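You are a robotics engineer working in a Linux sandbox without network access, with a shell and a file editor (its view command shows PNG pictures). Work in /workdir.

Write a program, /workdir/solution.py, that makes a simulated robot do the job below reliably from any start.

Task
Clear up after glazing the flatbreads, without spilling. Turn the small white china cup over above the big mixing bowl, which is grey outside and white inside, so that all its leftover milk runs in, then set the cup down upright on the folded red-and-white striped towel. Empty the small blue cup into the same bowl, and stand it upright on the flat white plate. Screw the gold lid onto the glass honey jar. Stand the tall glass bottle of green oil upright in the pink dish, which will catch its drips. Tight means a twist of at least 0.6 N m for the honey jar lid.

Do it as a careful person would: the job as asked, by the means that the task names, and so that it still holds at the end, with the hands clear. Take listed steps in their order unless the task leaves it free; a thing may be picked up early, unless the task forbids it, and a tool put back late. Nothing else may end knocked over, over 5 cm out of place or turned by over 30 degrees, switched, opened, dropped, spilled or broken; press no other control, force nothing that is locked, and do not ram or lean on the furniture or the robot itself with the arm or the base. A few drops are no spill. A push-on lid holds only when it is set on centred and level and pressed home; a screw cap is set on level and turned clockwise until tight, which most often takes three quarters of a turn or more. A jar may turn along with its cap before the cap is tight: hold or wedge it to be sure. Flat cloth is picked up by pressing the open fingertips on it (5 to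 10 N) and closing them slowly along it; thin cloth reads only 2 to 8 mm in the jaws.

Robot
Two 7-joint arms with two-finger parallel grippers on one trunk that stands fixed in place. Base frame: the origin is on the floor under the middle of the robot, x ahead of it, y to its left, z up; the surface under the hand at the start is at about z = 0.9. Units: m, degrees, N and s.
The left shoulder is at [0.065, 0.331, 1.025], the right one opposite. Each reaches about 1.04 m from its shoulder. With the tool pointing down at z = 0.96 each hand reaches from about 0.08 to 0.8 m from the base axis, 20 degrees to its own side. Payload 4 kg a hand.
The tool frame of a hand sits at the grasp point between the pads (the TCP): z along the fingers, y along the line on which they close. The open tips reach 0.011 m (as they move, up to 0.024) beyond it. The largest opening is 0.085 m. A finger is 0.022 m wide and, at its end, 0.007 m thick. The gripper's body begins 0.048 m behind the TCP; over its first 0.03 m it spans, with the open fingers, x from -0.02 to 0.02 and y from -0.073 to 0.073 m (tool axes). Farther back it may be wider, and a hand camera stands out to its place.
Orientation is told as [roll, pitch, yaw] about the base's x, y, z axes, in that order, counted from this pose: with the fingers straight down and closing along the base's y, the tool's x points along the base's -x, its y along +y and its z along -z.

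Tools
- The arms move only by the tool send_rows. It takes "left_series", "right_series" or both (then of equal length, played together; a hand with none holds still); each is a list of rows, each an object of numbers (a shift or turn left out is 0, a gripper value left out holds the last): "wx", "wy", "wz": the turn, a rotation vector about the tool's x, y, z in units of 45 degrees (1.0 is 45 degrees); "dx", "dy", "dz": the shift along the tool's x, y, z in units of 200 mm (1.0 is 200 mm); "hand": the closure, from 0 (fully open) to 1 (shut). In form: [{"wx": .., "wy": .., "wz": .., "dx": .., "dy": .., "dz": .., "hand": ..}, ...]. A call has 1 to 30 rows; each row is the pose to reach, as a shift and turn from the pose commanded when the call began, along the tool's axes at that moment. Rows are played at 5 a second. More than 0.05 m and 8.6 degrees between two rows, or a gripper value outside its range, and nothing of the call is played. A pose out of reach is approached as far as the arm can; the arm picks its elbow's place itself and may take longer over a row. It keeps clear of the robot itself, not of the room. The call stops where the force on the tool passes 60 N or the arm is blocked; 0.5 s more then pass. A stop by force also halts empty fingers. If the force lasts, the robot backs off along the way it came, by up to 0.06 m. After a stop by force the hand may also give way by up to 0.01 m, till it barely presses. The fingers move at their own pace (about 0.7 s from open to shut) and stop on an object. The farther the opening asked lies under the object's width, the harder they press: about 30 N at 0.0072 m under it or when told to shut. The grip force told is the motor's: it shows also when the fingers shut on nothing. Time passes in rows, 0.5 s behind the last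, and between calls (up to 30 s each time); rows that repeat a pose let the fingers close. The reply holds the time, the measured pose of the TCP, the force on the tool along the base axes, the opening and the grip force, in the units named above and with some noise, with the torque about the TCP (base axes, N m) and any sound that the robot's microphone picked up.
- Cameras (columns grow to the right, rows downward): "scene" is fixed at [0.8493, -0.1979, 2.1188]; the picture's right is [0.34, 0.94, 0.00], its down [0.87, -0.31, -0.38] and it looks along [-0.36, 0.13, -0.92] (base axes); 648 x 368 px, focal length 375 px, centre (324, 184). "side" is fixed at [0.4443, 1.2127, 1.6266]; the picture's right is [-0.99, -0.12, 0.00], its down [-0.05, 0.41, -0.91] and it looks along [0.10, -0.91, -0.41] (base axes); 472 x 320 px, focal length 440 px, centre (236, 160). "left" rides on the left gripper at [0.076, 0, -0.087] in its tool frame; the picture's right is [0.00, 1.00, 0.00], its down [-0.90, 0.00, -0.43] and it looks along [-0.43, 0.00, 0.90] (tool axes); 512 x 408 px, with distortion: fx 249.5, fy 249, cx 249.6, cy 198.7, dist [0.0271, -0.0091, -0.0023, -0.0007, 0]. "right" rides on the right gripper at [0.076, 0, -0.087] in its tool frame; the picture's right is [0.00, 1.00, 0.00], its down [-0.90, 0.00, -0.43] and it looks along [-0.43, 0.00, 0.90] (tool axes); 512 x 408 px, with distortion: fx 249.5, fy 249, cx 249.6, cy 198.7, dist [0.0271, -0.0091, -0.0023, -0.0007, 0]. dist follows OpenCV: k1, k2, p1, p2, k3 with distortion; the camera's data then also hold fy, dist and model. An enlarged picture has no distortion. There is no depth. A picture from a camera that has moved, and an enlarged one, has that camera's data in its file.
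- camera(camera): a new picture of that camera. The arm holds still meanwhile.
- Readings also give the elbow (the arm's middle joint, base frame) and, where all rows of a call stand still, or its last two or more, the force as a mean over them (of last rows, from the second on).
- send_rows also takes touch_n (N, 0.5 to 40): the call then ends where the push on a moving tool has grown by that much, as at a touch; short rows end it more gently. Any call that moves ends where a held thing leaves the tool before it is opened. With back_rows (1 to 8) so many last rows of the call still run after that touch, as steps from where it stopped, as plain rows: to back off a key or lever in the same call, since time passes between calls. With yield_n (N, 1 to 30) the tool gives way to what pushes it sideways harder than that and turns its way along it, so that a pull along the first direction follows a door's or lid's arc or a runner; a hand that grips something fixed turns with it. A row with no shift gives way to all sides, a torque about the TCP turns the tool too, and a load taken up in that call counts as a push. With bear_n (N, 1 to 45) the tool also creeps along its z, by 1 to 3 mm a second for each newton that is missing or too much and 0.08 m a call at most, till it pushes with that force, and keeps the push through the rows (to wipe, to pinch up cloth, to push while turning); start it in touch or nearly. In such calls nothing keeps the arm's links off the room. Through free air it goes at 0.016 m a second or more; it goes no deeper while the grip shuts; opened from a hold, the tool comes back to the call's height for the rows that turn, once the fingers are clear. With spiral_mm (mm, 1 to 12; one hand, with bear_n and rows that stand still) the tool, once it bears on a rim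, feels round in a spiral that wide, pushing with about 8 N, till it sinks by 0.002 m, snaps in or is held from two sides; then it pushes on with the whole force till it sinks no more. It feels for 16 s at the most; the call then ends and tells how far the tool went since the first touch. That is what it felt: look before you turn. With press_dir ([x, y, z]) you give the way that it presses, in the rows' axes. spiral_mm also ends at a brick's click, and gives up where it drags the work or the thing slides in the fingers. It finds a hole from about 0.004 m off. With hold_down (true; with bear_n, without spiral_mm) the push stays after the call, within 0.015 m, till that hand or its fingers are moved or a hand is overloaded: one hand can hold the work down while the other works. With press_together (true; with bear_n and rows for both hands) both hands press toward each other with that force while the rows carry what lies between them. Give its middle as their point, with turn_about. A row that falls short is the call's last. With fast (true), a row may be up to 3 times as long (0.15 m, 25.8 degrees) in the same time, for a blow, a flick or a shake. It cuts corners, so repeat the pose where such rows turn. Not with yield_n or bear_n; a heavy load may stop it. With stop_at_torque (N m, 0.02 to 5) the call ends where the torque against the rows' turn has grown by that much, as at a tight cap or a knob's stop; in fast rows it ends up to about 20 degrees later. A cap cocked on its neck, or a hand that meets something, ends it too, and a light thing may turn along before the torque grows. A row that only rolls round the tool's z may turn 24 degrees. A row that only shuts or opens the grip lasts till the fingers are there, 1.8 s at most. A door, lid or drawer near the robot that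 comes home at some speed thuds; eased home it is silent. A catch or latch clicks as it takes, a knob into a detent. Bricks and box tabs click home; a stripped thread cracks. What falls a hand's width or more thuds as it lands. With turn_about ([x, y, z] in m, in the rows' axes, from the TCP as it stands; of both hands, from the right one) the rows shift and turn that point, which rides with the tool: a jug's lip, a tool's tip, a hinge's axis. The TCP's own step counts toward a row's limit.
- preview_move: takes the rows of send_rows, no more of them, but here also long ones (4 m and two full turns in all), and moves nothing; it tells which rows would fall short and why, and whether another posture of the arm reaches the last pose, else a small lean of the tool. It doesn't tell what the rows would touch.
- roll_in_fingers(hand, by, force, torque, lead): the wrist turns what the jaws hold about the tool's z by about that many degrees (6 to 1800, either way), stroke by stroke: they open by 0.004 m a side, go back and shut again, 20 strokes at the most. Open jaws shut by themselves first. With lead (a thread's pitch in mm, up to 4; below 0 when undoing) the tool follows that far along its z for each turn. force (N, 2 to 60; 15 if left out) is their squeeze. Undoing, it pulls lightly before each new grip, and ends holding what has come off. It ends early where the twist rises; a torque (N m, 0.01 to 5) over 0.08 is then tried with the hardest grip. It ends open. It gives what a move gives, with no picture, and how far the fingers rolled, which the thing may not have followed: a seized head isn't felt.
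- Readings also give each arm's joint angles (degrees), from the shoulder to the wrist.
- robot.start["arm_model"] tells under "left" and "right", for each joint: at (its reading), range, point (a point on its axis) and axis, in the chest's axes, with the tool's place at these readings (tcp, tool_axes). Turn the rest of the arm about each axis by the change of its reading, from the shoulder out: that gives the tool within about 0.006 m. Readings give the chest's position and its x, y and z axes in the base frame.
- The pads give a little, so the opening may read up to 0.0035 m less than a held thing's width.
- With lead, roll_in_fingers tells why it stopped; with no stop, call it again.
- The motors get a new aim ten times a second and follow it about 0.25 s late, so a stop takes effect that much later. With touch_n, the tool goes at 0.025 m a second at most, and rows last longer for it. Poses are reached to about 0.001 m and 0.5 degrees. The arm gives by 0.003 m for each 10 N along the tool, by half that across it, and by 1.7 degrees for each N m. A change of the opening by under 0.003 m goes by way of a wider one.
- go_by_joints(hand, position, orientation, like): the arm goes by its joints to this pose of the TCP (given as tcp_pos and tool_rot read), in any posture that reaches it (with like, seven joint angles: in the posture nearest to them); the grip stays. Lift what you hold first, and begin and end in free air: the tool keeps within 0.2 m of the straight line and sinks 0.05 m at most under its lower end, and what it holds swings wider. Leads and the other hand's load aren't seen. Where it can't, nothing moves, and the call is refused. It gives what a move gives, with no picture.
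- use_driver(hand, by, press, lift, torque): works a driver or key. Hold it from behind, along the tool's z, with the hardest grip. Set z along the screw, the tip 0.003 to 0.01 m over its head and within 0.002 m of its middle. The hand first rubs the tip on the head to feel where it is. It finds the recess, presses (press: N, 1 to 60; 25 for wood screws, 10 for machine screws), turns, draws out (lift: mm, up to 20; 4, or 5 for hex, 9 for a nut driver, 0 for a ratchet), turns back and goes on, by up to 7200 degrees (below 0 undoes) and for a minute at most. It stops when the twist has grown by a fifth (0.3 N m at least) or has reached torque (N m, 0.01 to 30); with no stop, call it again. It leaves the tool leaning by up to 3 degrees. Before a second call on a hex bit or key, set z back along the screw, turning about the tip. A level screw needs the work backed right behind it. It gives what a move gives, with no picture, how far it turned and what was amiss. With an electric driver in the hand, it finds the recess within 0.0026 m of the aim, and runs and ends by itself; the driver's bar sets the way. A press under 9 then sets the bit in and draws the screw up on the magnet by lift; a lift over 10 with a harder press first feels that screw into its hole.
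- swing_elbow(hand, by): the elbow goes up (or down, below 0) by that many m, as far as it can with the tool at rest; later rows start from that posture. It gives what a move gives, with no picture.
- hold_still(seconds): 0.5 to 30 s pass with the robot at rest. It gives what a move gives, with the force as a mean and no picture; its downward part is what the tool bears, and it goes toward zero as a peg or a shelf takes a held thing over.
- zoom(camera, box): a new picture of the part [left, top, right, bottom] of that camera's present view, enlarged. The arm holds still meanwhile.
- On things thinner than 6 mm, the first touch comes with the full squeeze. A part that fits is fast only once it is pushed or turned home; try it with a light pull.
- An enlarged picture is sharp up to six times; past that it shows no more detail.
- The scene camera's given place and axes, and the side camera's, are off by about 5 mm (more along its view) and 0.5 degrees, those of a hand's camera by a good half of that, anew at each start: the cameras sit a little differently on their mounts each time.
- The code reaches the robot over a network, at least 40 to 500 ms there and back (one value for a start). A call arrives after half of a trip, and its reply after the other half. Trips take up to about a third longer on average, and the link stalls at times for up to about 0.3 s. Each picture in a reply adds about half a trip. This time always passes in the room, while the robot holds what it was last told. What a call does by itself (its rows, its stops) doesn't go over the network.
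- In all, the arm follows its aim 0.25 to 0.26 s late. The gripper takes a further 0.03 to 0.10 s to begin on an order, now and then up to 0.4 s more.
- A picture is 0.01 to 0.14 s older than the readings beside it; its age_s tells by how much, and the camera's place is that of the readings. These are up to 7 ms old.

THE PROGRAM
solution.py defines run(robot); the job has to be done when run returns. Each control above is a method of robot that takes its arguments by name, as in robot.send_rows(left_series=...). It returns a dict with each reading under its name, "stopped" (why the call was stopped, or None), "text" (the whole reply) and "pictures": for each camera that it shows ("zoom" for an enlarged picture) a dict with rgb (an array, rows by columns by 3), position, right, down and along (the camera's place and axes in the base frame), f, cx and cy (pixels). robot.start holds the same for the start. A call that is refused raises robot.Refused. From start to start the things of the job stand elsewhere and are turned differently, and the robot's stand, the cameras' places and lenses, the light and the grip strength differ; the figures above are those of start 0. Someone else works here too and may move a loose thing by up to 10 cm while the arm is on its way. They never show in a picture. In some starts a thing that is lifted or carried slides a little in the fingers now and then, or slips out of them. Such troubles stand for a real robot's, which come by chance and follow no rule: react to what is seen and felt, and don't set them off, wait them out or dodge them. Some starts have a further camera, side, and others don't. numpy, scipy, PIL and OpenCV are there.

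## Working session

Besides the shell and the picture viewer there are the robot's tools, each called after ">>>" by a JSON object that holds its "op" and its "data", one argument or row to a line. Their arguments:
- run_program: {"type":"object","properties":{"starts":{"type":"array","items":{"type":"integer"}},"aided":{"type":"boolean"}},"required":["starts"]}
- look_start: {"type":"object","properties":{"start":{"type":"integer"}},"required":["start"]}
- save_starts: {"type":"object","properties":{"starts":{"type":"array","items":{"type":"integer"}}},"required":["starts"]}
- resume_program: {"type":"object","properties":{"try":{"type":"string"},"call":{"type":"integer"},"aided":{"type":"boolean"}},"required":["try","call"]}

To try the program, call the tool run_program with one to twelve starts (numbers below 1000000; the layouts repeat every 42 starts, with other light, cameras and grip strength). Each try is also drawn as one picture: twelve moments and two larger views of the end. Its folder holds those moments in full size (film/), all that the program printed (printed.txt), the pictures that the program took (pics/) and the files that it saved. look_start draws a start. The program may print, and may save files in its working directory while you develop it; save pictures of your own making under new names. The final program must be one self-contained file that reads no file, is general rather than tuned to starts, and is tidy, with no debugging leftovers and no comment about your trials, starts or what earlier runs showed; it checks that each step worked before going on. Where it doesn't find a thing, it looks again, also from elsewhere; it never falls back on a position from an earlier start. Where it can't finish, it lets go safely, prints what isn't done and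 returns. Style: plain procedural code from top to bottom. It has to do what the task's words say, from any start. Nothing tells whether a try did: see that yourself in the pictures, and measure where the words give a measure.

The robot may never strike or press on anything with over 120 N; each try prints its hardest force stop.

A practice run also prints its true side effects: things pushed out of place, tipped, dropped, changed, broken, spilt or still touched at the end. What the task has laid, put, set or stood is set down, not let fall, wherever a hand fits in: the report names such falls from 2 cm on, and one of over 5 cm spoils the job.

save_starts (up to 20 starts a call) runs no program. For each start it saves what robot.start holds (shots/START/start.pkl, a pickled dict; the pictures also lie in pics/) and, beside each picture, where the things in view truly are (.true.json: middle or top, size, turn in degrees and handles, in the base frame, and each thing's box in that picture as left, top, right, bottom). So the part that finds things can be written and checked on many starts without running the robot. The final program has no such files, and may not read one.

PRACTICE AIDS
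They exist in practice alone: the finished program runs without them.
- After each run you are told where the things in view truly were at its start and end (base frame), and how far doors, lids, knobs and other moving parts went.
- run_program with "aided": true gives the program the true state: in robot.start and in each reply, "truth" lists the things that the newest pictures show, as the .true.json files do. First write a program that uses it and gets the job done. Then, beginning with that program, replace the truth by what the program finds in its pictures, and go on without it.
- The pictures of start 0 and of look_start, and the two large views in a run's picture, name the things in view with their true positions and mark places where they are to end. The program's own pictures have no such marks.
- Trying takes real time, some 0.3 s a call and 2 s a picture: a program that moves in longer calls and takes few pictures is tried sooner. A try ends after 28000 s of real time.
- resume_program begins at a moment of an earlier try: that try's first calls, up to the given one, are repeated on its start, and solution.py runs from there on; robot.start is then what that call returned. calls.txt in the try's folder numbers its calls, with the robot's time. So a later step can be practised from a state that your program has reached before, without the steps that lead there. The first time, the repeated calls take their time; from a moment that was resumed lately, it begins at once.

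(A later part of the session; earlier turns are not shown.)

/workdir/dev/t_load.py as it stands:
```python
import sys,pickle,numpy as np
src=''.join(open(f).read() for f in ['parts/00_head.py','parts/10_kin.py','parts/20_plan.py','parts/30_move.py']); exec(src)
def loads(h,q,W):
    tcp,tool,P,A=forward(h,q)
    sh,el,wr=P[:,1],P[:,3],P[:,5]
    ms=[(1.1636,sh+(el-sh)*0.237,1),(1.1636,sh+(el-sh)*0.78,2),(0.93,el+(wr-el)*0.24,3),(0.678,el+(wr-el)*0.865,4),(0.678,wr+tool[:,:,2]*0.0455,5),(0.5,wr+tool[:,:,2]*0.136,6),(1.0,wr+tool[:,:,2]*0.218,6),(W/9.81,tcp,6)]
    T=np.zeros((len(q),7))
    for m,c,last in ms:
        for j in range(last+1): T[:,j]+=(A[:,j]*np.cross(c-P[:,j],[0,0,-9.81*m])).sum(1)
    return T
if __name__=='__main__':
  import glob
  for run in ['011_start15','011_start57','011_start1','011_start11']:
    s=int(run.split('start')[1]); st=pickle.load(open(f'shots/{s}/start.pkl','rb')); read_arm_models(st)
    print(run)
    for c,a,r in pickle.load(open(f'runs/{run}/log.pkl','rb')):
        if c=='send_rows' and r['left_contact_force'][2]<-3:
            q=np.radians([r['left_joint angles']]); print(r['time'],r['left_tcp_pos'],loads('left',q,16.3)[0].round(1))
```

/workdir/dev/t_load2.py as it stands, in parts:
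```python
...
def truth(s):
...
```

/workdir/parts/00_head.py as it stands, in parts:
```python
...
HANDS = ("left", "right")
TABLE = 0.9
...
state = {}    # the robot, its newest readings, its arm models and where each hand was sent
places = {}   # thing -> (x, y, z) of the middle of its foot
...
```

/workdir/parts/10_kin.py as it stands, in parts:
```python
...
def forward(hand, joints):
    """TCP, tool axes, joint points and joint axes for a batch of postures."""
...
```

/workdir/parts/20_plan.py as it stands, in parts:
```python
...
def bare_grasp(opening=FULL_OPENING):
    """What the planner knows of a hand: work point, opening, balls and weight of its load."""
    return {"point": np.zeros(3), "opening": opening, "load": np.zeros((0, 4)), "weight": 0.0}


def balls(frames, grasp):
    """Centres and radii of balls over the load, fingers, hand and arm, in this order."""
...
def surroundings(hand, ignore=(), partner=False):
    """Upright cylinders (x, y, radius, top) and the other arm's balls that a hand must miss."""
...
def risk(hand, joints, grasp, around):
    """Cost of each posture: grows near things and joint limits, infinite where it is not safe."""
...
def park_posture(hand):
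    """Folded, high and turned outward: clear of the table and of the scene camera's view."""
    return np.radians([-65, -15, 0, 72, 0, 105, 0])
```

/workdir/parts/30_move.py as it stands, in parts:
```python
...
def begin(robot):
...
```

>>> {"op": "run_program", "data": {
  "starts": [11,17,35,39,27,8,59,10],
  "aided": true
}}

```text
start 11: the program crashed; ended at 19 s after 4 calls; force stops 0; side effects: none; picture: runs/012_start11/film.png
truly, at the start (base frame, m): ramekin middle [0.25, 0.293, 0.923], turned 16.0 degrees; stoneware mixing bowl middle [0.767, -0.227, 0.962], turned 150.0 degrees; folded tea towel middle [0.29, -0.012, 0.908], turned 128.0 degrees; ramekin middle [0.685, 0.164, 0.923], turned -141.0 degrees; side plate middle [0.873, 0.11, 0.91], turned 180.0 degrees; honey jar middle [0.297, -0.336, 0.948], turned 169.0 degrees; olive oil bottle middle [0.604, 0.335, 1.096], turned 25.0 degrees; deep dish middle [1.016, 0.328, 0.92], turned -1.0 degrees; honey jar lid middle [0.333, -0.2, 0.907], turned 180.0 degrees; red dough scraper middle [0.4, 0.366, 0.903], turned -177.0 degrees
truly, at the end (base frame, m): ramekin middle [0.25, 0.293, 0.923], turned 16.0 degrees; stoneware mixing bowl middle [0.767, -0.227, 0.962], turned 150.0 degrees; folded tea towel middle [0.29, -0.012, 0.908], turned 128.0 degrees; ramekin middle [0.685, 0.164, 0.923], turned -141.0 degrees; side plate middle [0.873, 0.11, 0.91], turned 180.0 degrees; honey jar middle [0.297, -0.336, 0.948], turned 169.0 degrees; olive oil bottle middle [0.604, 0.335, 1.096], turned 25.0 degrees; deep dish middle [1.016, 0.328, 0.92], turned -1.0 degrees
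limit 0
Traceback (most recent call last):
  File "solution.py", line 292, in call
    reply = getattr(robot, control)(**arguments)
Refused: it found no way there; nothing moved

During handling of the above exception, another exception occurred:

Traceback (most recent call last):
  File "solution.py", line 529, in run
    globals()[fn](mode)
    ~~~~~~~~~~~~~^^^^^^
  File "solution.py", line 485, in limit
    over=take_bottle(sh+0.90*u); near=over-[*(0.08*u),0,0,0]
  File "solution.py", line 480, in take_bottle
    pl=enter(plans); print(pl)
  File "solution.py", line 403, in enter
    go_to_posture(plan["hand"], posture)
    ~~~~~~~~~~~~~^^^^^^^^^^^^^^^^^^^^^^^
  File "solution.py", line 386, in go_to_posture
    go_to_posture(hand, (start + goal) / 2)
    ~~~~~~~~~~~~~^^^^^^^^^^^^^^^^^^^^^^^^^^
  File "solution.py", line 389, in go_to_posture
    reply = call("go_by_joints", hand=hand, position=tcp[-1].tolist(), orientation=turn.tolist(),
  File "solution.py", line 443, in call
    r=_call(control,**a)
  File "solution.py", line 294, in call
    raise Trouble(f"{control} was refused: {refusal}")
<run_path>.Trouble: go_by_joints was refused: it found no way there; nothing moved

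start 17: the program ran to its end; ended at 52 s after 19 calls; force stops 0; side effects: oil bottle is still touched; picture: runs/012_start17/film.png
truly, at the start (base frame, m): ramekin middle [0.268, 0.003, 0.923], turned -36.0 degrees; stoneware mixing bowl middle [0.678, -0.49, 0.962], turned -96.0 degrees; folded tea towel middle [0.357, -0.276, 0.908], turned 96.0 degrees; ramekin middle [0.551, -0.134, 0.923], turned 5.0 degrees; side plate middle [0.76, -0.192, 0.91], turned 4.0 degrees; honey jar middle [0.422, -0.675, 0.948], turned -129.0 degrees; olive oil bottle middle [0.603, 0.138, 1.096], turned -34.0 degrees; deep dish middle [1.007, 0.082, 0.92], turned -18.0 degrees; red dough scraper middle [0.347, 0.134, 0.903], turned -177.0 degrees; honey jar lid middle [0.28, -0.432, 0.907], turned 180.0 degrees
truly, at the end (base frame, m): ramekin middle [0.268, 0.003, 0.923], turned -36.0 degrees; stoneware mixing bowl middle [0.678, -0.49, 0.962], turned -96.0 degrees; folded tea towel middle [0.357, -0.276, 0.908], turned 96.0 degrees; ramekin middle [0.551, -0.134, 0.923], turned 5.0 degrees; side plate middle [0.76, -0.192, 0.91], turned 4.0 degrees; honey jar middle [0.422, -0.675, 0.948], turned -129.0 degrees; olive oil bottle middle [0.861, 0.121, 1.153], turned 11.0 degrees; deep dish middle [1.007, 0.082, 0.92], turned -18.0 degrees; honey jar lid middle [0.28, -0.432, 0.907], turned 180.0 degrees
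limit 0
solution.py:403: UserWarning: Gimbal lock detected. Setting third angle to zero since it is not possible to uniquely determine all angles.
  go_to_posture(plan["hand"], posture)
{'hand': 'left', 'cost': np.float64(42.409005703553134), 'posture': array([-1.32828933,  1.02020601, -1.70496442,  1.89232411, -0.67683167,
        0.46464295,  1.69873327]), 'entry': array([  0.548     ,   0.23326279,   1.238     , -60.        ,
        90.        ,   0.        ]), 'legs': [array([[  0.603,   0.138,   1.238, -60.   ,  90.   ,   0.   ]]), array([[  0.603     ,   0.138     ,   1.295     , -60.        ,
         90.        ,   0.        ],
       [  0.93595944,   0.10064152,   1.295     , -15.        ,
         90.        ,   0.        ]])]}
gripped left t 31.4 p [0.6026, 0.1389, 1.2383] r [-104.5, 90.0, 15.5] F [-1.0, 0.0, 0.1] T [-0.09, -0.14, 0.07] w 0.0293 gf 31.0 q [-58.1, 60.2, -97.1, 104.7, -36.9, 11.8, 96.4] {}
near left t 38.0 p [0.8588, 0.1205, 1.2939] r [-3.9, 89.5, 161.1] F [0.6, -0.2, -16.3] T [-0.01, 0.02, -0.02] w 0.0293 gf 30.6 q [-19.6, 53.5, -80.9, 74.5, -40.8, -37.8, 94.0] {}
[ 0.  32.7 14.8 12.5 -5.  -0.6 -0. ]
r 0.830 err [-0.2 -1.3 -0.5] [ 0.  33.5 14.6 12.4 -4.8 -0.7 -0. ] [ -0.4  -0.7 -17.1]
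r 0.841 err [ 1.  -0.4 -0.9] [ 0.  34.4 14.3 12.4 -4.7 -0.9 -0. ] [ -0.2   0.  -16.4]
r 0.850 err [ 0.  -0.5  1.7] [ 0.  35.1 14.1 12.3 -4.5 -1.  -0. ] [  0.6  -0.3 -16.3]
r 0.865 err [  5.3   1.3 -15.3] [ 0.  36.3 14.2 11.6 -4.4 -1.4 -0. ] [ -0.5   0.4 -14.8]
back left t 52.4 p [0.8584, 0.1218, 1.294] r [26.7, 89.2, -168.2] F [-0.4, 0.1, -17.1] T [0.04, 0.04, 0.0] w 0.0293 gf 30.9 q [-19.7, 53.4, -81.1, 74.5, -41.5, -37.9, 94.3] {}

start 35: the program ran to its end; ended at 46 s after 21 calls; force stops 0; side effects: pin thick was pushed out of place; dish was pushed out of place; picture: runs/012_start35/film.png
truly, at the start (base frame, m): ramekin middle [0.38, 0.146, 0.923], turned -168.0 degrees; stoneware mixing bowl middle [0.816, -0.265, 0.962], turned 163.0 degrees; folded tea towel middle [0.43, -0.138, 0.908], turned -104.0 degrees; ramekin middle [0.64, 0.023, 0.923], turned 105.0 degrees; side plate middle [0.888, 0.01, 0.91], turned 180.0 degrees; honey jar middle [0.409, -0.432, 0.948], turned 168.0 degrees; olive oil bottle middle [0.592, 0.176, 1.096], turned 170.0 degrees; deep dish middle [0.978, 0.227, 0.92], turned -138.0 degrees; red dough scraper middle [0.414, 0.266, 0.903], turned -177.0 degrees; honey jar lid middle [0.348, -0.3, 0.907], turned 180.0 degrees
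truly, at the end (base frame, m): ramekin middle [0.38, 0.146, 0.923], turned -168.0 degrees; stoneware mixing bowl middle [0.816, -0.265, 0.962], turned 163.0 degrees; folded tea towel middle [0.43, -0.138, 0.908], turned -104.0 degrees; ramekin middle [0.64, 0.023, 0.923], turned 105.0 degrees; side plate middle [0.888, 0.01, 0.91], turned 180.0 degrees; honey jar middle [0.409, -0.432, 0.948], turned 168.0 degrees; olive oil bottle middle [0.592, 0.176, 1.096], turned 170.0 degrees; deep dish middle [0.863, 0.243, 0.92], turned -136.0 degrees
pullonly 0.12
{'hand': 'left', 'cost': np.float64(16.015924458955443), 'posture': array([-0.23340377,  1.13014165, -0.70228837,  0.77846143,  0.81932424,
        0.34788524, -0.20830141]), 'entry': array([  0.978,   0.227,   1.   , -10.   ,  60.   ,   0.   ]), 'legs': [array([[  0.978,   0.227,   0.939, -10.   ,  60.   ,   0.   ]]), array([[  0.85871614,   0.24009052,   0.939     , -10.        ,
         60.        ,   0.        ]]), array([[  0.85871614,   0.24009052,   1.        , -10.        ,
         60.        ,   0.        ]])], 'grasp': {'point': array([0.   , 0.071, 0.   ]), 'opening': 0.034, 'load': array([], shape=(0, 4), dtype=float64), 'weight': 0.0}}
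False
down left t 29.6 p [0.9904, 0.297, 0.9384] r [0.0, 59.8, 170.1] F [-0.1, 0.2, 0.6] T [0.02, 0.0, 0.0] w 0.0338 gf 0.0 q [-11.5, 66.9, -31.1, 48.2, 41.9, 11.5, -12.8] {}
pinch left t 30.8 p [0.9901, 0.2964, 0.9396] r [0.4, 59.6, 170.6] F [-1.2, -1.4, 1.0] T [-0.08, 0.19, 0.1] w 0.0084 gf 36.4 q [-11.6, 66.9, -31.7, 47.8, 41.8, 12.2, -12.5] {}
   true dish [0.979, 0.229, 0.92] -138.0 0 [0.9, 0.941] wall 96
pulled left t 34.2 p [0.8725, 0.311, 0.9417] r [0.0, 59.7, 170.1] F [2.0, 1.2, 3.9] T [-0.02, 0.25, -0.09] w 0.0084 gf 36.4 q [-7.6, 48.7, -8.2, 82.8, 37.2, -11.8, -25.1] {}
   true dish [0.863, 0.244, 0.921] -137.0 1 [0.899, 0.944] wall 125
   true dish [0.863, 0.243, 0.92] -136.0 0 [0.9, 0.941] wall 143

start 39: the program ran to its end; ended at 92 s after 47 calls; force stops 0; side effects: none; picture: runs/012_start39/film.png
truly, at the start (base frame, m): ramekin middle [0.305, 0.166, 0.923], turned -31.0 degrees; stoneware mixing bowl middle [0.638, -0.325, 0.962], turned -78.0 degrees; folded tea towel middle [0.347, -0.022, 0.908], turned 77.0 degrees; ramekin middle [0.642, 0.105, 0.923], turned -86.0 degrees; side plate middle [0.85, 0.11, 0.91], turned 180.0 degrees; honey jar middle [0.334, -0.397, 0.948], turned -118.0 degrees; olive oil bottle middle [0.642, 0.445, 1.096], turned -139.0 degrees; deep dish middle [1.021, 0.325, 0.92], turned 126.0 degrees; red dough scraper middle [0.377, 0.366, 0.903], turned -177.0 degrees; honey jar lid middle [0.31, -0.2, 0.907], turned 180.0 degrees
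truly, at the end (base frame, m): ramekin middle [0.305, 0.166, 0.923], turned -31.0 degrees; stoneware mixing bowl middle [0.638, -0.325, 0.962], turned -78.0 degrees; folded tea towel middle [0.347, -0.022, 0.908], turned 77.0 degrees; ramekin middle [0.642, 0.105, 0.923], turned -86.0 degrees; side plate middle [0.85, 0.11, 0.91], turned 180.0 degrees; honey jar middle [0.334, -0.397, 0.948], turned -118.0 degrees; olive oil bottle middle [1.005, 0.326, 1.101], turned -113.0 degrees; deep dish middle [1.018, 0.325, 0.92], turned 127.0 degrees; thick rolling pin middle [0.981, 0.659, 0.926], turned 47.0 degrees
, 1.2384] r [122.9, 89.9, -97.2] F [-0.1, 0.7, 0.2] T [0.03, -0.01, -0.01] w 0.0297 gf 36.8 q [-82.6, 61.6, -91.0, 91.2, -28.0, 31.2, 89.4] {}
[ 0.  33.9 13.3 16.5 -1.8  1.1 -0. ]
touch left t 69.1 p [0.9089, 0.3258, 1.2452] r [10.5, 89.7, -179.6] F [0.7, 0.4, -5.6] T [0.09, -0.13, 0.04] w 0.0297 gf 36.1 q [-35.9, 56.0, -72.3, 72.8, -26.7, -20.4, 78.2] {'stopped in row 8 (left hand)': "the force on the tool changed by as much as was asked; the commanded pose now lies on the row's line, as far along as the tool got"}
   true bottle [0.897, 0.328, 1.101] -113.0 0 [0.905, 1.297] wall 368
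   true dish [0.91, 0.327, 0.92] 126.0 0 [0.9, 0.941] wall 368
{'hand': 'left', 'cost': np.float64(10.680790857059328), 'posture': array([-0.6729167 ,  1.10055118, -1.41120449,  1.60482572, -1.13887788,
       -0.88776809,  1.89931746]), 'entry': array([ 0.80001785,  0.32898166,  1.        , -1.03224469, 55.        ,
        0.        ]), 'legs': [array([[ 0.80001785,  0.32898166,  0.925     , -1.03224469, 55.        ,
         0.        ]]), array([[ 0.95101136,  0.32626106,  0.925     , -1.03224469, 55.        ,
         0.        ]])]}
push left t 84.6 p [0.8384, 0.3285, 0.925] r [0.1, 54.9, 179.1] F [-0.1, 0.2, 0.0] T [0.0, -0.02, 0.02] w 0.0854 gf 0.0 q [-34.6, 71.3, -75.6, 87.3, -56.1, -48.0, 105.7] {}
   true dish [0.91, 0.327, 0.92] 126.0 0 [0.9, 0.941] wall 407
   true bottle [0.897, 0.328, 1.101] -113.0 0 [0.905, 1.297] wall 407
push left t 86.7 p [0.873, 0.3275, 0.9248] r [0.0, 54.8, 179.0] F [-6.0, 0.4, -1.2] T [0.01, 0.02, -0.02] w 0.0857 gf 0.3 q [-31.3, 72.6, -74.7, 79.0, -59.8, -45.4, 111.8] {}
   true dish [0.943, 0.326, 0.92] 127.0 0 [0.9, 0.941] wall 418
   true bottle [0.93, 0.327, 1.101] -113.0 0 [0.905, 1.297] wall 418
push left t 88.8 p [0.9105, 0.327, 0.9253] r [-0.1, 54.8, 179.0] F [-6.6, 1.4, -0.1] T [0.02, 0.0, 0.01] w 0.0857 gf 0.4 q [-27.4, 74.4, -74.3, 69.2, -64.1, -43.1, 119.1] {}
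   true dish [0.98, 0.326, 0.92] 127.0 0 [0.9, 0.941] wall 431
   true bottle [0.968, 0.327, 1.101] -113.0 0 [0.905, 1.297] wall 431
push left t 90.9 p [0.9481, 0.3267, 0.9252] r [0.0, 54.9, 179.0] F [-6.9, 1.1, 1.4] T [0.02, -0.02, 0.0] w 0.0857 gf 0.4 q [-23.1, 76.3, -73.7, 58.2, -70.1, -40.7, 128.2] {}
   true dish [1.018, 0.325, 0.92] 127.0 0 [0.9, 0.941] wall 443
   true bottle [1.005, 0.326, 1.101] -113.0 0 [0.905, 1.297] wall 443
   true dish [1.018, 0.325, 0.92] 127.0 0 [0.9, 0.941] wall 450
   true bottle [1.005, 0.326, 1.101] -113.0 0 [0.905, 1.297] wall 450

start 27: the program ran to its end; ended at 93 s after 47 calls; force stops 0; side effects: none; picture: runs/012_start27/film.png
truly, at the start (base frame, m): ramekin middle [0.567, -0.261, 0.923], turned -166.0 degrees; stoneware mixing bowl middle [0.727, -0.543, 0.962], turned 136.0 degrees; folded tea towel middle [0.391, -0.337, 0.908], turned 84.0 degrees; ramekin middle [0.413, -0.152, 0.923], turned -119.0 degrees; side plate middle [0.745, -0.203, 0.91], turned -90.0 degrees; honey jar middle [0.409, -0.783, 0.948], turned -37.0 degrees; olive oil bottle middle [0.536, 0.03, 1.096], turned 147.0 degrees; deep dish middle [1.009, -0.035, 0.92], turned 79.0 degrees; honey jar lid middle [0.28, -0.555, 0.907], turned 180.0 degrees; red dough scraper middle [0.347, 0.011, 0.903], turned -177.0 degrees
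truly, at the end (base frame, m): ramekin middle [0.567, -0.261, 0.923], turned -166.0 degrees; stoneware mixing bowl middle [0.727, -0.543, 0.962], turned 136.0 degrees; folded tea towel middle [0.391, -0.337, 0.908], turned 84.0 degrees; ramekin middle [0.413, -0.152, 0.923], turned -119.0 degrees; side plate middle [0.745, -0.203, 0.91], turned -90.0 degrees; honey jar middle [0.409, -0.783, 0.948], turned -37.0 degrees; olive oil bottle middle [1.01, -0.042, 1.101], turned -174.0 degrees; deep dish middle [1.007, -0.035, 0.92], turned 77.0 degrees; thick rolling pin middle [0.954, 0.313, 0.926], turned 46.0 degrees; honey jar lid middle [0.28, -0.555, 0.907], turned 180.0 degrees; medium steel mixing bowl middle [1.285, 0.229, 0.951], turned 180.0 degrees
, -0.6, -0.7] T [0.01, 0.02, 0.01] w 0.0298 gf 35.4 q [-45.2, 59.3, -93.2, 99.8, -35.9, 25.2, 95.8] {}
[ 0.  33.9 14.4 15.6 -1.  -0.1 -0. ]
touch left t 70.0 p [0.8513, 0.0249, 1.245] r [-147.9, 89.8, -3.0] F [1.3, -0.4, -4.0] T [0.1, 0.06, -0.02] w 0.0299 gf 35.5 q [-17.4, 59.6, -77.7, 71.5, -29.3, -15.4, 86.8] {'stopped in row 8 (left hand)': "the force on the tool changed by as much as was asked; the commanded pose now lies on the row's line, as far along as the tool got"}
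   true bottle [0.856, 0.02, 1.101] -169.0 0 [0.905, 1.297] wall 323
   true dish [0.853, 0.027, 0.92] 81.0 0 [0.9, 0.941] wall 323
{'hand': 'left', 'cost': np.float64(15.963920751016769), 'posture': array([-0.22120681,  0.85888552, -1.03112102,  1.61295465, -1.24593089,
       -0.57352815,  1.71858947]), 'entry': array([  0.75077743,   0.06762692,   1.        , -21.67464912,
        55.        ,   0.        ]), 'legs': [array([[  0.75077743,   0.06762692,   0.925     , -21.67464912,
         55.        ,   0.        ]]), array([[ 9.43949275e-01, -9.14650657e-03,  9.25000000e-01,
        -2.16746491e+01,  5.50000000e+01,  0.00000000e+00]])]}
push left t 84.4 p [0.7976, 0.0453, 0.9363] r [-3.0, 55.5, 156.0] F [-7.2, 0.6, 14.3] T [0.86, -0.11, 0.3] w 0.0859 gf 0.3 q [-4.9, 57.0, -50.4, 84.8, -62.4, -30.9, 92.6] {}
   true dish [0.864, 0.019, 0.92] 77.0 0 [0.9, 0.941] wall 347
   true bottle [0.867, 0.012, 1.101] -174.0 0 [0.905, 1.297] wall 347
push left t 86.8 p [0.8449, 0.0287, 0.9238] r [0.1, 55.0, 158.2] F [-5.0, 0.9, 1.2] T [-0.05, -0.04, -0.03] w 0.0859 gf 0.1 q [-1.3, 61.6, -47.8, 72.4, -73.6, -26.0, 105.3] {}
   true dish [0.909, 0.003, 0.92] 77.0 0 [0.9, 0.941] wall 356
   true bottle [0.912, -0.004, 1.101] -174.0 0 [0.905, 1.297] wall 356
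push left t 89.3 p [0.8933, 0.0102, 0.9231] r [0.0, 54.9, 158.2] F [-5.9, 3.1, 1.5] T [-0.01, -0.02, 0.0] w 0.0859 gf 0.3 q [2.7, 67.5, -49.5, 57.2, -88.1, -27.0, 125.1] {}
   true dish [0.958, -0.016, 0.92] 77.0 0 [0.9, 0.941] wall 364
   true bottle [0.961, -0.023, 1.101] -174.0 0 [0.905, 1.297] wall 364
push left t 91.7 p [0.9422, -0.0086, 0.9227] r [-0.1, 54.9, 158.1] F [-5.8, 1.9, -0.3] T [0.0, -0.05, -0.04] w 0.0859 gf 0.5 q [8.0, 75.9, -57.2, 36.5, -99.0, -32.2, 148.2] {}
   true dish [1.007, -0.035, 0.92] 77.0 0 [0.9, 0.941] wall 373
   true bottle [1.01, -0.042, 1.101] -174.0 0 [0.905, 1.297] wall 373
   true dish [1.007, -0.035, 0.92] 77.0 0 [0.9, 0.941] wall 378
   true bottle [1.01, -0.042, 1.101] -174.0 0 [0.905, 1.297] wall 378

start 8: the program crashed; ended at 24 s after 6 calls; force stops 0; side effects: none; picture: runs/012_start8/film.png
truly, at the start (base frame, m): ramekin middle [0.263, 0.135, 0.923], turned 45.0 degrees; stoneware mixing bowl middle [0.73, -0.395, 0.962], turned -175.0 degrees; folded tea towel middle [0.498, -0.077, 0.908], turned 80.0 degrees; ramekin middle [0.498, 0.127, 0.923], turned -177.0 degrees; side plate middle [0.884, 0.01, 0.91], turned 180.0 degrees; honey jar middle [0.452, -0.47, 0.948], turned -170.0 degrees; olive oil bottle middle [0.771, 0.252, 1.096], turned 146.0 degrees; deep dish middle [0.982, 0.204, 0.92], turned -6.0 degrees; red dough scraper middle [0.411, 0.266, 0.903], turned -177.0 degrees; honey jar lid middle [0.344, -0.3, 0.907], turned 180.0 degrees
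truly, at the end (base frame, m): ramekin middle [0.263, 0.135, 0.923], turned 45.0 degrees; stoneware mixing bowl middle [0.73, -0.395, 0.962], turned -175.0 degrees; folded tea towel middle [0.498, -0.077, 0.908], turned 80.0 degrees; ramekin middle [0.498, 0.127, 0.923], turned -177.0 degrees; side plate middle [0.884, 0.01, 0.91], turned 180.0 degrees; honey jar middle [0.452, -0.47, 0.948], turned -170.0 degrees; olive oil bottle middle [0.771, 0.252, 1.096], turned 146.0 degrees; deep dish middle [0.982, 0.204, 0.92], turned -6.0 degrees
pullpush 0.075
Traceback (most recent call last):
  File "solution.py", line 292, in call
    reply = getattr(robot, control)(**arguments)
Refused: it found no way there; nothing moved

During handling of the above exception, another exception occurred:

Traceback (most recent call last):
  File "solution.py", line 529, in run
    globals()[fn](mode)
    ~~~~~~~~~~~~~^^^^^^
  File "solution.py", line 508, in pullpush
    home=pull(dist); d=places['dish'].copy(); h='left'
  File "solution.py", line 501, in pull
    pl=enter(plans); print(pl); h=pl['hand']; P=pl['grasp']['point']
  File "solution.py", line 403, in enter
    go_to_posture(plan["hand"], posture)
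    ~~~~~~~~~~~~~^^^^^^^^^^^^^^^^^^^^^^^
  File "solution.py", line 387, in go_to_posture
    return go_to_posture(hand, goal)
  File "solution.py", line 389, in go_to_posture
    reply = call("go_by_joints", hand=hand, position=tcp[-1].tolist(), orientation=turn.tolist(),
  File "solution.py", line 443, in call
    r=_call(control,**a)
  File "solution.py", line 294, in call
    raise Trouble(f"{control} was refused: {refusal}")
<run_path>.Trouble: go_by_joints was refused: it found no way there; nothing moved

start 59: the program ran to its end; ended at 88 s after 47 calls; force stops 0; side effects: none; picture: runs/012_start59/film.png
truly, at the start (base frame, m): ramekin middle [0.268, 0.003, 0.923], turned -36.0 degrees; stoneware mixing bowl middle [0.678, -0.49, 0.962], turned -96.0 degrees; folded tea towel middle [0.357, -0.276, 0.908], turned 96.0 degrees; ramekin middle [0.551, -0.134, 0.923], turned 5.0 degrees; side plate middle [0.76, -0.192, 0.91], turned 4.0 degrees; honey jar middle [0.422, -0.675, 0.948], turned -129.0 degrees; olive oil bottle middle [0.603, 0.138, 1.096], turned -34.0 degrees; deep dish middle [1.007, 0.082, 0.92], turned -18.0 degrees; red dough scraper middle [0.347, 0.134, 0.903], turned -177.0 degrees; honey jar lid middle [0.28, -0.432, 0.907], turned 180.0 degrees
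truly, at the end (base frame, m): ramekin middle [0.268, 0.003, 0.923], turned -36.0 degrees; stoneware mixing bowl middle [0.678, -0.49, 0.962], turned -96.0 degrees; folded tea towel middle [0.357, -0.276, 0.908], turned 96.0 degrees; ramekin middle [0.551, -0.134, 0.923], turned 5.0 degrees; side plate middle [0.76, -0.192, 0.91], turned 4.0 degrees; honey jar middle [0.422, -0.675, 0.948], turned -129.0 degrees; olive oil bottle middle [1.012, 0.078, 1.101], turned -4.0 degrees; deep dish middle [1.005, 0.082, 0.92], turned -17.0 degrees; thick rolling pin middle [0.952, 0.428, 0.926], turned 47.0 degrees; honey jar lid middle [0.28, -0.432, 0.907], turned 180.0 degrees
3] r [51.1, 89.7, 171.1] F [0.9, -0.3, -0.2] T [0.01, 0.03, 0.06] w 0.0292 gf 32.4 q [-58.0, 60.3, -97.1, 104.9, -36.0, 11.7, 95.5] {}
[ 0.  34.  14.2 16.  -0.7  0.8 -0. ]
touch left t 67.5 p [0.879, 0.1128, 1.2423] r [-167.9, 89.9, -17.9] F [0.6, -0.6, -5.0] T [0.02, -0.11, 0.04] w 0.0292 gf 33.0 q [-24.3, 60.8, -79.2, 71.3, -30.9, -14.2, 90.0] {'stopped in row 8 (left hand)': "the force on the tool changed by as much as was asked; the commanded pose now lies on the row's line, as far along as the tool got"}
   true bottle [0.887, 0.11, 1.101] -5.0 0 [0.905, 1.297] wall 287
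   true dish [0.88, 0.114, 0.92] -17.0 0 [0.9, 0.941] wall 287
{'hand': 'left', 'cost': np.float64(11.7221520398979), 'posture': array([-0.32745712,  0.87758324, -1.03246691,  1.69314791, -0.96183277,
       -0.63761518,  1.43905121]), 'entry': array([  0.77333391,   0.14087649,   1.        , -14.14234664,
        60.        ,   0.        ]), 'legs': [array([[  0.77333391,   0.14087649,   0.925     , -14.14234664,
         60.        ,   0.        ]]), array([[  0.93912158,   0.09910322,   0.925     , -14.14234664,
         60.        ,   0.        ]])]}
push left t 79.7 p [0.8124, 0.1314, 0.925] r [0.2, 59.9, 166.2] F [-5.6, 2.2, -0.2] T [-0.02, -0.04, 0.02] w 0.0858 gf 0.3 q [-15.4, 61.9, -57.3, 91.3, -44.7, -39.0, 79.6] {}
   true dish [0.88, 0.114, 0.92] -17.0 0 [0.9, 0.941] wall 321
   true bottle [0.888, 0.11, 1.101] -5.0 0 [0.905, 1.297] wall 321
push left t 82.0 p [0.8539, 0.1207, 0.9245] r [0.3, 60.0, 166.2] F [-4.8, 0.2, -0.3] T [-0.04, -0.04, -0.05] w 0.0858 gf 0.1 q [-11.7, 63.7, -54.6, 81.5, -50.1, -33.9, 85.9] {}
   true dish [0.922, 0.104, 0.92] -17.0 0 [0.9, 0.941] wall 337
   true bottle [0.929, 0.099, 1.101] -5.0 0 [0.905, 1.297] wall 337
push left t 84.3 p [0.8949, 0.1103, 0.9245] r [0.3, 59.9, 166.2] F [-4.2, 1.2, 0.1] T [-0.02, -0.01, 0.01] w 0.0858 gf 0.9 q [-7.5, 65.8, -51.4, 70.8, -58.5, -29.2, 94.6] {}
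   true dish [0.963, 0.093, 0.92] -17.0 0 [0.9, 0.941] wall 350
   true bottle [0.97, 0.089, 1.101] -5.0 0 [0.905, 1.297] wall 350
push left t 86.6 p [0.9376, 0.0993, 0.9247] r [0.2, 60.0, 166.2] F [-5.4, 2.1, 0.7] T [-0.01, -0.06, 0.0] w 0.0858 gf 0.2 q [-2.8, 69.0, -48.2, 58.0, -71.6, -25.2, 108.3] {}
   true dish [1.005, 0.082, 0.92] -17.0 0 [0.9, 0.941] wall 364
   true bottle [1.012, 0.078, 1.101] -4.0 0 [0.905, 1.297] wall 364
   true dish [1.005, 0.082, 0.92] -17.0 0 [0.9, 0.941] wall 371
   true bottle [1.012, 0.078, 1.101] -4.0 0 [0.905, 1.297] wall 371

start 10: the program ran to its end; ended at 33 s after 13 calls; force stops 0; side effects: none; picture: runs/012_start10/film.png
truly, at the start (base frame, m): ramekin middle [0.351, 0.24, 0.923], turned 61.0 degrees; stoneware mixing bowl middle [0.769, -0.188, 0.962], turned 8.0 degrees; folded tea towel middle [0.426, 0.027, 0.908], turned -5.0 degrees; ramekin middle [0.649, 0.229, 0.923], turned -87.0 degrees; side plate middle [0.87, 0.13, 0.91], turned 180.0 degrees; honey jar middle [0.55, -0.328, 0.948], turned -163.0 degrees; olive oil bottle middle [0.589, 0.5, 1.096], turned -19.0 degrees; deep dish middle [0.911, 0.347, 0.92], turned 13.0 degrees; honey jar lid middle [0.33, -0.18, 0.907], turned 180.0 degrees; red dough scraper middle [0.397, 0.386, 0.903], turned -177.0 degrees
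truly, at the end (base frame, m): ramekin middle [0.351, 0.24, 0.923], turned 61.0 degrees; stoneware mixing bowl middle [0.769, -0.188, 0.962], turned 8.0 degrees; folded tea towel middle [0.426, 0.027, 0.908], turned -5.0 degrees; ramekin middle [0.649, 0.229, 0.923], turned -87.0 degrees; side plate middle [0.87, 0.13, 0.91], turned 180.0 degrees; honey jar middle [0.55, -0.198, 0.948], turned -165.0 degrees; olive oil bottle middle [0.589, 0.5, 1.096], turned -19.0 degrees; deep dish middle [0.911, 0.347, 0.92], turned 13.0 degrees; honey jar lid middle [0.33, -0.18, 0.907], turned 180.0 degrees
jarmove 0.13
neck right t 23.4 p [0.5498, -0.3282, 1.0015] r [0.1, 0.2, -179.9] F [0.1, 0.9, 3.9] T [-0.14, 0.01, 0.03] w 0.0517 gf 36.5 q [-17.2, 29.4, -28.4, 79.5, 14.1, 74.5, -11.7] {}
still right t 26.1 p [0.5495, -0.3274, 1.0154] r [-0.1, 0.1, -179.9] F [-0.2, -0.5, -5.6] T [-0.03, -0.01, -0.04] w 0.0517 gf 36.1 q [-17.1, 28.8, -28.4, 77.6, 13.6, 76.7, -11.3] {}
   true jar [0.55, -0.198, 0.948] -165.0 0 [0.9, 0.996] wall 121
```

```bash
cd /workdir; cat runs/012_start11/calls.txt | cut -c1-400; cat runs/012_start8/calls.txt | cut -c1-400; python3 - <<'E'
import pickle
for s in (11,8,35,39):
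    print(s)
    for c,a,r in pickle.load(open(f'/workdir/runs/012_start{s}/log.pkl','rb')):
        if c=='go_by_joints': h=a['hand']; print(r['time'],h,[round(x) for x in a['like']],r[h+'_joint angles'],r[h+'_tcp_pos'],[k for k in r if k not in pickle.load(open(f'/workdir/shots/{s}/start.pkl','rb'))])
E
ls runs/012_start35/pics runs/012_start35/film
```

```text
1 8.2 s go_by_joints
2 16.5 s go_by_joints
3 16.6 s camera
1 2.1 s go_by_joints
2 11.4 s go_by_joints
3 19.9 s go_by_joints
4 20.0 s camera
5 23.6 s go_by_joints
11
8.2 left [-65, -15, 0, 72, 0, 105, 0] [-62.4, -14.9, 1.4, 71.9, 0.7, 105.1, -0.9] [0.1673, 0.5566, 1.3078] ['truth']
16.5 right [-65, -15, 0, 72, 0, 105, 0] [-62.2, -15.0, 1.8, 72.0, 0.6, 105.1, -0.6] [0.1667, -0.5566, 1.3081] ['truth']
8
2.1 left [61, -9, 50, 80, 8, 106, -173] [53.4, -8.0, 44.9, 79.5, 6.2, 105.9, -171.2] [0.333, 0.3348, 1.2203] ['truth']
11.4 left [-65, -15, 0, 72, 0, 105, 0] [-61.5, -14.9, 1.9, 72.0, 0.9, 105.1, -1.2] [0.1677, 0.5569, 1.3079] ['truth']
19.9 right [-65, -15, 0, 72, 0, 105, 0] [-61.9, -15.1, 1.3, 72.2, 1.2, 105.0, -1.4] [0.1669, -0.5559, 1.3074] ['truth']
23.6 left [-9, 19, 0, 44, 16, 60, -31] [-8.3, 19.0, -0.1, 43.3, 15.7, 59.9, -31.6] [0.7152, 0.4968, 1.4126] ['truth']
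35
1.5 left [-94, -17, -61, 78, -16, 110, -152] [-93.4, -17.3, -60.7, 78.1, -16.3, 109.5, -151.7] [0.3253, 0.3341, 1.2202] ['truth']
9.9 left [-65, -15, 0, 72, 0, 105, 0] [-67.1, -14.9, -1.1, 71.9, -0.7, 105.1, 0.8] [0.1674, 0.5561, 1.3084] ['truth']
18.4 right [-65, -15, 0, 72, 0, 105, 0] [-60.8, -15.1, 2.0, 72.1, 1.4, 105.0, -1.8] [0.167, -0.5563, 1.308] ['truth']
21.9 left [-40, 25, -21, 58, 23, 63, -6] [-39.5, 24.8, -19.2, 58.3, 21.9, 62.2, -4.9] [0.6195, 0.6927, 1.2094] ['truth']
25.0 left [-13, 65, -40, 45, 47, 20, -12] [-12.3, 64.0, -36.8, 44.4, 41.5, 19.3, -9.3] [0.9903, 0.2964, 1.0006] ['truth']
42.2 left [-39, 15, -10, 76, 21, 52, -13] [-39.7, 14.4, -10.0, 76.4, 20.8, 51.1, -12.6] [0.5408, 0.7129, 1.1986] ['truth']
45.7 left [-65, -15, 0, 72, 0, 105, 0] [-62.2, -15.2, 1.3, 72.1, 0.9, 104.9, -0.9] [0.1672, 0.5561, 1.3083] ['truth']
39
1.3 left [-68, 31, -121, 78, 29, 115, 136] [-73.8, 26.4, -117.5, 77.7, 25.1, 112.2, 144.0] [0.3293, 0.3316, 1.22] ['truth']
9.3 left [-65, -15, 0, 72, 0, 105, 0] [-62.5, -14.9, 0.9, 71.9, 1.0, 105.2, -0.8] [0.1676, 0.5559, 1.3081] ['truth']
17.9 right [-65, -15, 0, 72, 0, 105, 0] [-62.0, -15.1, 1.6, 72.1, 1.0, 105.0, -1.1] [0.166, -0.5563, 1.3081] ['truth']
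21.4 left [-17, 16, 2, 20, 18, 66, -33] [-17.0, 16.5, 2.3, 19.8, 18.0, 66.2, -32.9] [0.5979, 0.6015, 1.6229] ['truth']
24.4 left [19, 67, 36, 44, 38, 23, -79] [18.4, 67.1, 35.4, 43.7, 37.8, 24.1, -78.2] [0.9857, 0.3862, 1.0001] ['truth']
43.5 left [-3, 28, -4, 29, 3, 47, -35] [-1.4, 27.8, 0.3, 28.8, 0.1, 47.1, -34.0] [0.8191, 0.35, 1.4971] ['truth']
47.2 left [-65, -15, 0, 72, 0, 105, 0] [-62.6, -15.1, 1.4, 72.1, 0.6, 105.1, -0.9] [0.1668, 0.5558, 1.3078] ['truth']
52.1 left [-80, 24, -45, 82, -13, 75, 44] [-77.7, 23.0, -42.3, 81.7, -14.4, 75.2, 45.1] [0.4626, 0.5633, 1.0994] ['truth']
55.0 left [-96, 62, -92, 92, -27, 44, 89] [-96.4, 62.4, -92.1, 91.7, -26.6, 44.0, 88.4] [0.5571, 0.5157, 1.2381] ['truth']
77.3 left [-31, 51, -89, 115, -50, -44, 85] [-30.7, 47.0, -84.6, 115.2, -48.3, -39.8, 79.2] [0.6317, 0.0545, 1.0963] ['truth']
80.3 left [-39, 63, -81, 92, -65, -51, 109] [-38.4, 63.0, -80.8, 92.0, -65.3, -50.9, 108.6] [0.7996, 0.3279, 0.9998] ['truth']
runs/012_start35/film:
00_0s.png
01_10s.png
02_18s.png
03_18s.png
04_25s.png
05_31s.png
06_31s.png
07_34s.png
08_37s.png
09_46s.png
10_46s.png
11_46s.png

runs/012_start35/pics:
000_left.json
000_left.png
000_right.json
000_right.png
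000_scene.json
000_scene.png
000_side.json
000_side.png
006_scene.json
006_scene.png
011_left.json
011_left.png
015_scene.json
015_scene.png
016_left.json
016_left.png
018_scene.json
018_scene.png
021_scene.json
021_scene.png
026_scene.json
026_scene.png
```

View /workdir/runs/012_start35/film.png

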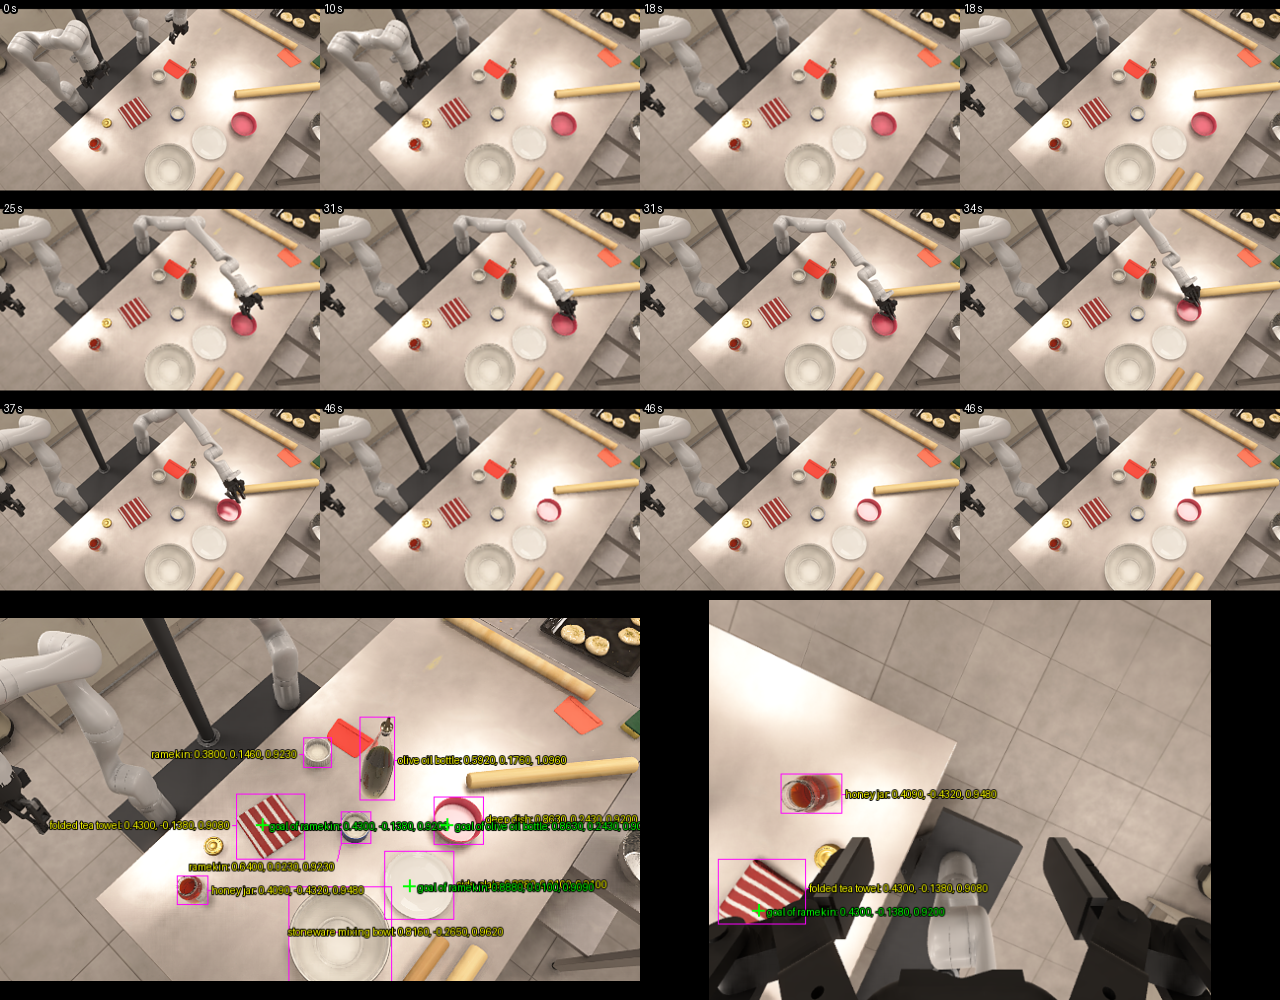

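```bash
cd /workdir; cat > dev/t_ref.py <<'E'
import sys; QUIET=1; __name__='m'
exec(open('dev/t_load2.py').read())
np.set_printoptions(precision=3,suppress=True,linewidth=200)
def setup(s):
    st=pickle.load(open(f'shots/{s}/start.pkl','rb'))
    class R: start=st
    begin(R); state['now']=dict(st)
    for h in HANDS: state['now'][h+'_joint angles']=np.degrees(park_posture(h)).tolist()
    for k,v in truth(s).items(): places[k]=np.array([v[0],v[1],TABLE])
if len(sys.argv)==1 and not globals().get('Q2'):
  for s,a,b in ((11,[-62.4,-14.9,1.4,71.9,0.7,105.1,-0.9],None),(8,[-8.3,19,-0.1,43.3,15.7,59.9,-31.6],np.degrees([0.356,1.241,0.074,0.346,0.641,0.699,-0.853]))):
    setup(s); a=np.radians(a)
    b=(a+np.array([1.279,-0.93,1.431,2.008,2.264,-0.574,-1.287]))/2 if b is None else np.radians(b)
    path=np.linspace(a,b,9); fr=forward('left',path); c,r=balls(fr,bare_grasp()); bt=places['bottle']
    gap=np.hypot(np.maximum(np.linalg.norm(c[...,:2]-bt[:2],axis=2)-0.016,0),np.maximum(c[...,2]-1.292,0))-r
    for k in range(9): print(fr[0][k],'elbow',fr[2][k,3],'wrist',fr[2][k,5],'gap %.3f'%gap[k].min(),risk('left',path[k:k+1],bare_grasp(),surroundings('left')))
E
python3 dev/t_ref.py
```

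```text
[0.168 0.557 1.308] elbow [0.005 0.237 1.431] wrist [0.127 0.471 1.603] gap 0.404 [0.256]
[0.15  0.597 1.32 ] elbow [-0.017  0.233  1.427] wrist [0.116 0.462 1.596] gap 0.437 [0.]
[0.134 0.637 1.338] elbow [-0.042  0.234  1.421] wrist [0.102 0.458 1.588] gap 0.469 [0.]
[0.122 0.676 1.36 ] elbow [-0.068  0.24   1.415] wrist [0.087 0.46  1.578] gap 0.496 [0.]
[0.116 0.714 1.384] elbow [-0.094  0.253  1.409] wrist [0.074 0.467 1.566] gap 0.501 [0.]
[0.119 0.748 1.408] elbow [-0.118  0.272  1.401] wrist [0.062 0.48  1.552] gap 0.505 [0.]
[0.133 0.778 1.429] elbow [-0.14   0.296  1.393] wrist [0.055 0.498 1.535] gap 0.509 [0.]
[0.158 0.802 1.447] elbow [-0.158  0.325  1.385] wrist [0.053 0.519 1.515] gap 0.512 [0.]
[0.195 0.817 1.458] elbow [-0.17   0.359  1.376] wrist [0.056 0.542 1.493] gap 0.514 [0.]
[0.716 0.496 1.412] elbow [0.195 0.355 1.422] wrist [0.471 0.388 1.568] gap 0.215 [0.]
[0.772 0.473 1.375] elbow [0.24  0.35  1.404] wrist [0.527 0.369 1.533] gap 0.168 [0.]
[0.824 0.443 1.333] elbow [0.283 0.34  1.381] wrist [0.578 0.342 1.491] gap 0.120 [0.]
[0.871 0.404 1.287] elbow [0.322 0.324 1.353] wrist [0.623 0.309 1.445] gap 0.073 [0.]
[0.912 0.36  1.236] elbow [0.357 0.304 1.322] wrist [0.661 0.271 1.394] gap 0.011 [inf]
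[0.946 0.309 1.182] elbow [0.386 0.28  1.286] wrist [0.692 0.228 1.339] gap -0.043 [inf]
[0.971 0.254 1.124] elbow [0.409 0.253 1.247] wrist [0.714 0.183 1.281] gap -0.008 [inf]
[0.988 0.195 1.064] elbow [0.426 0.225 1.205] wrist [0.727 0.135 1.219] gap 0.039 [6.803]
[0.995 0.134 1.   ] elbow [0.435 0.196 1.16 ] wrist [0.73  0.088 1.155] gap 0.089 [0.849]
```

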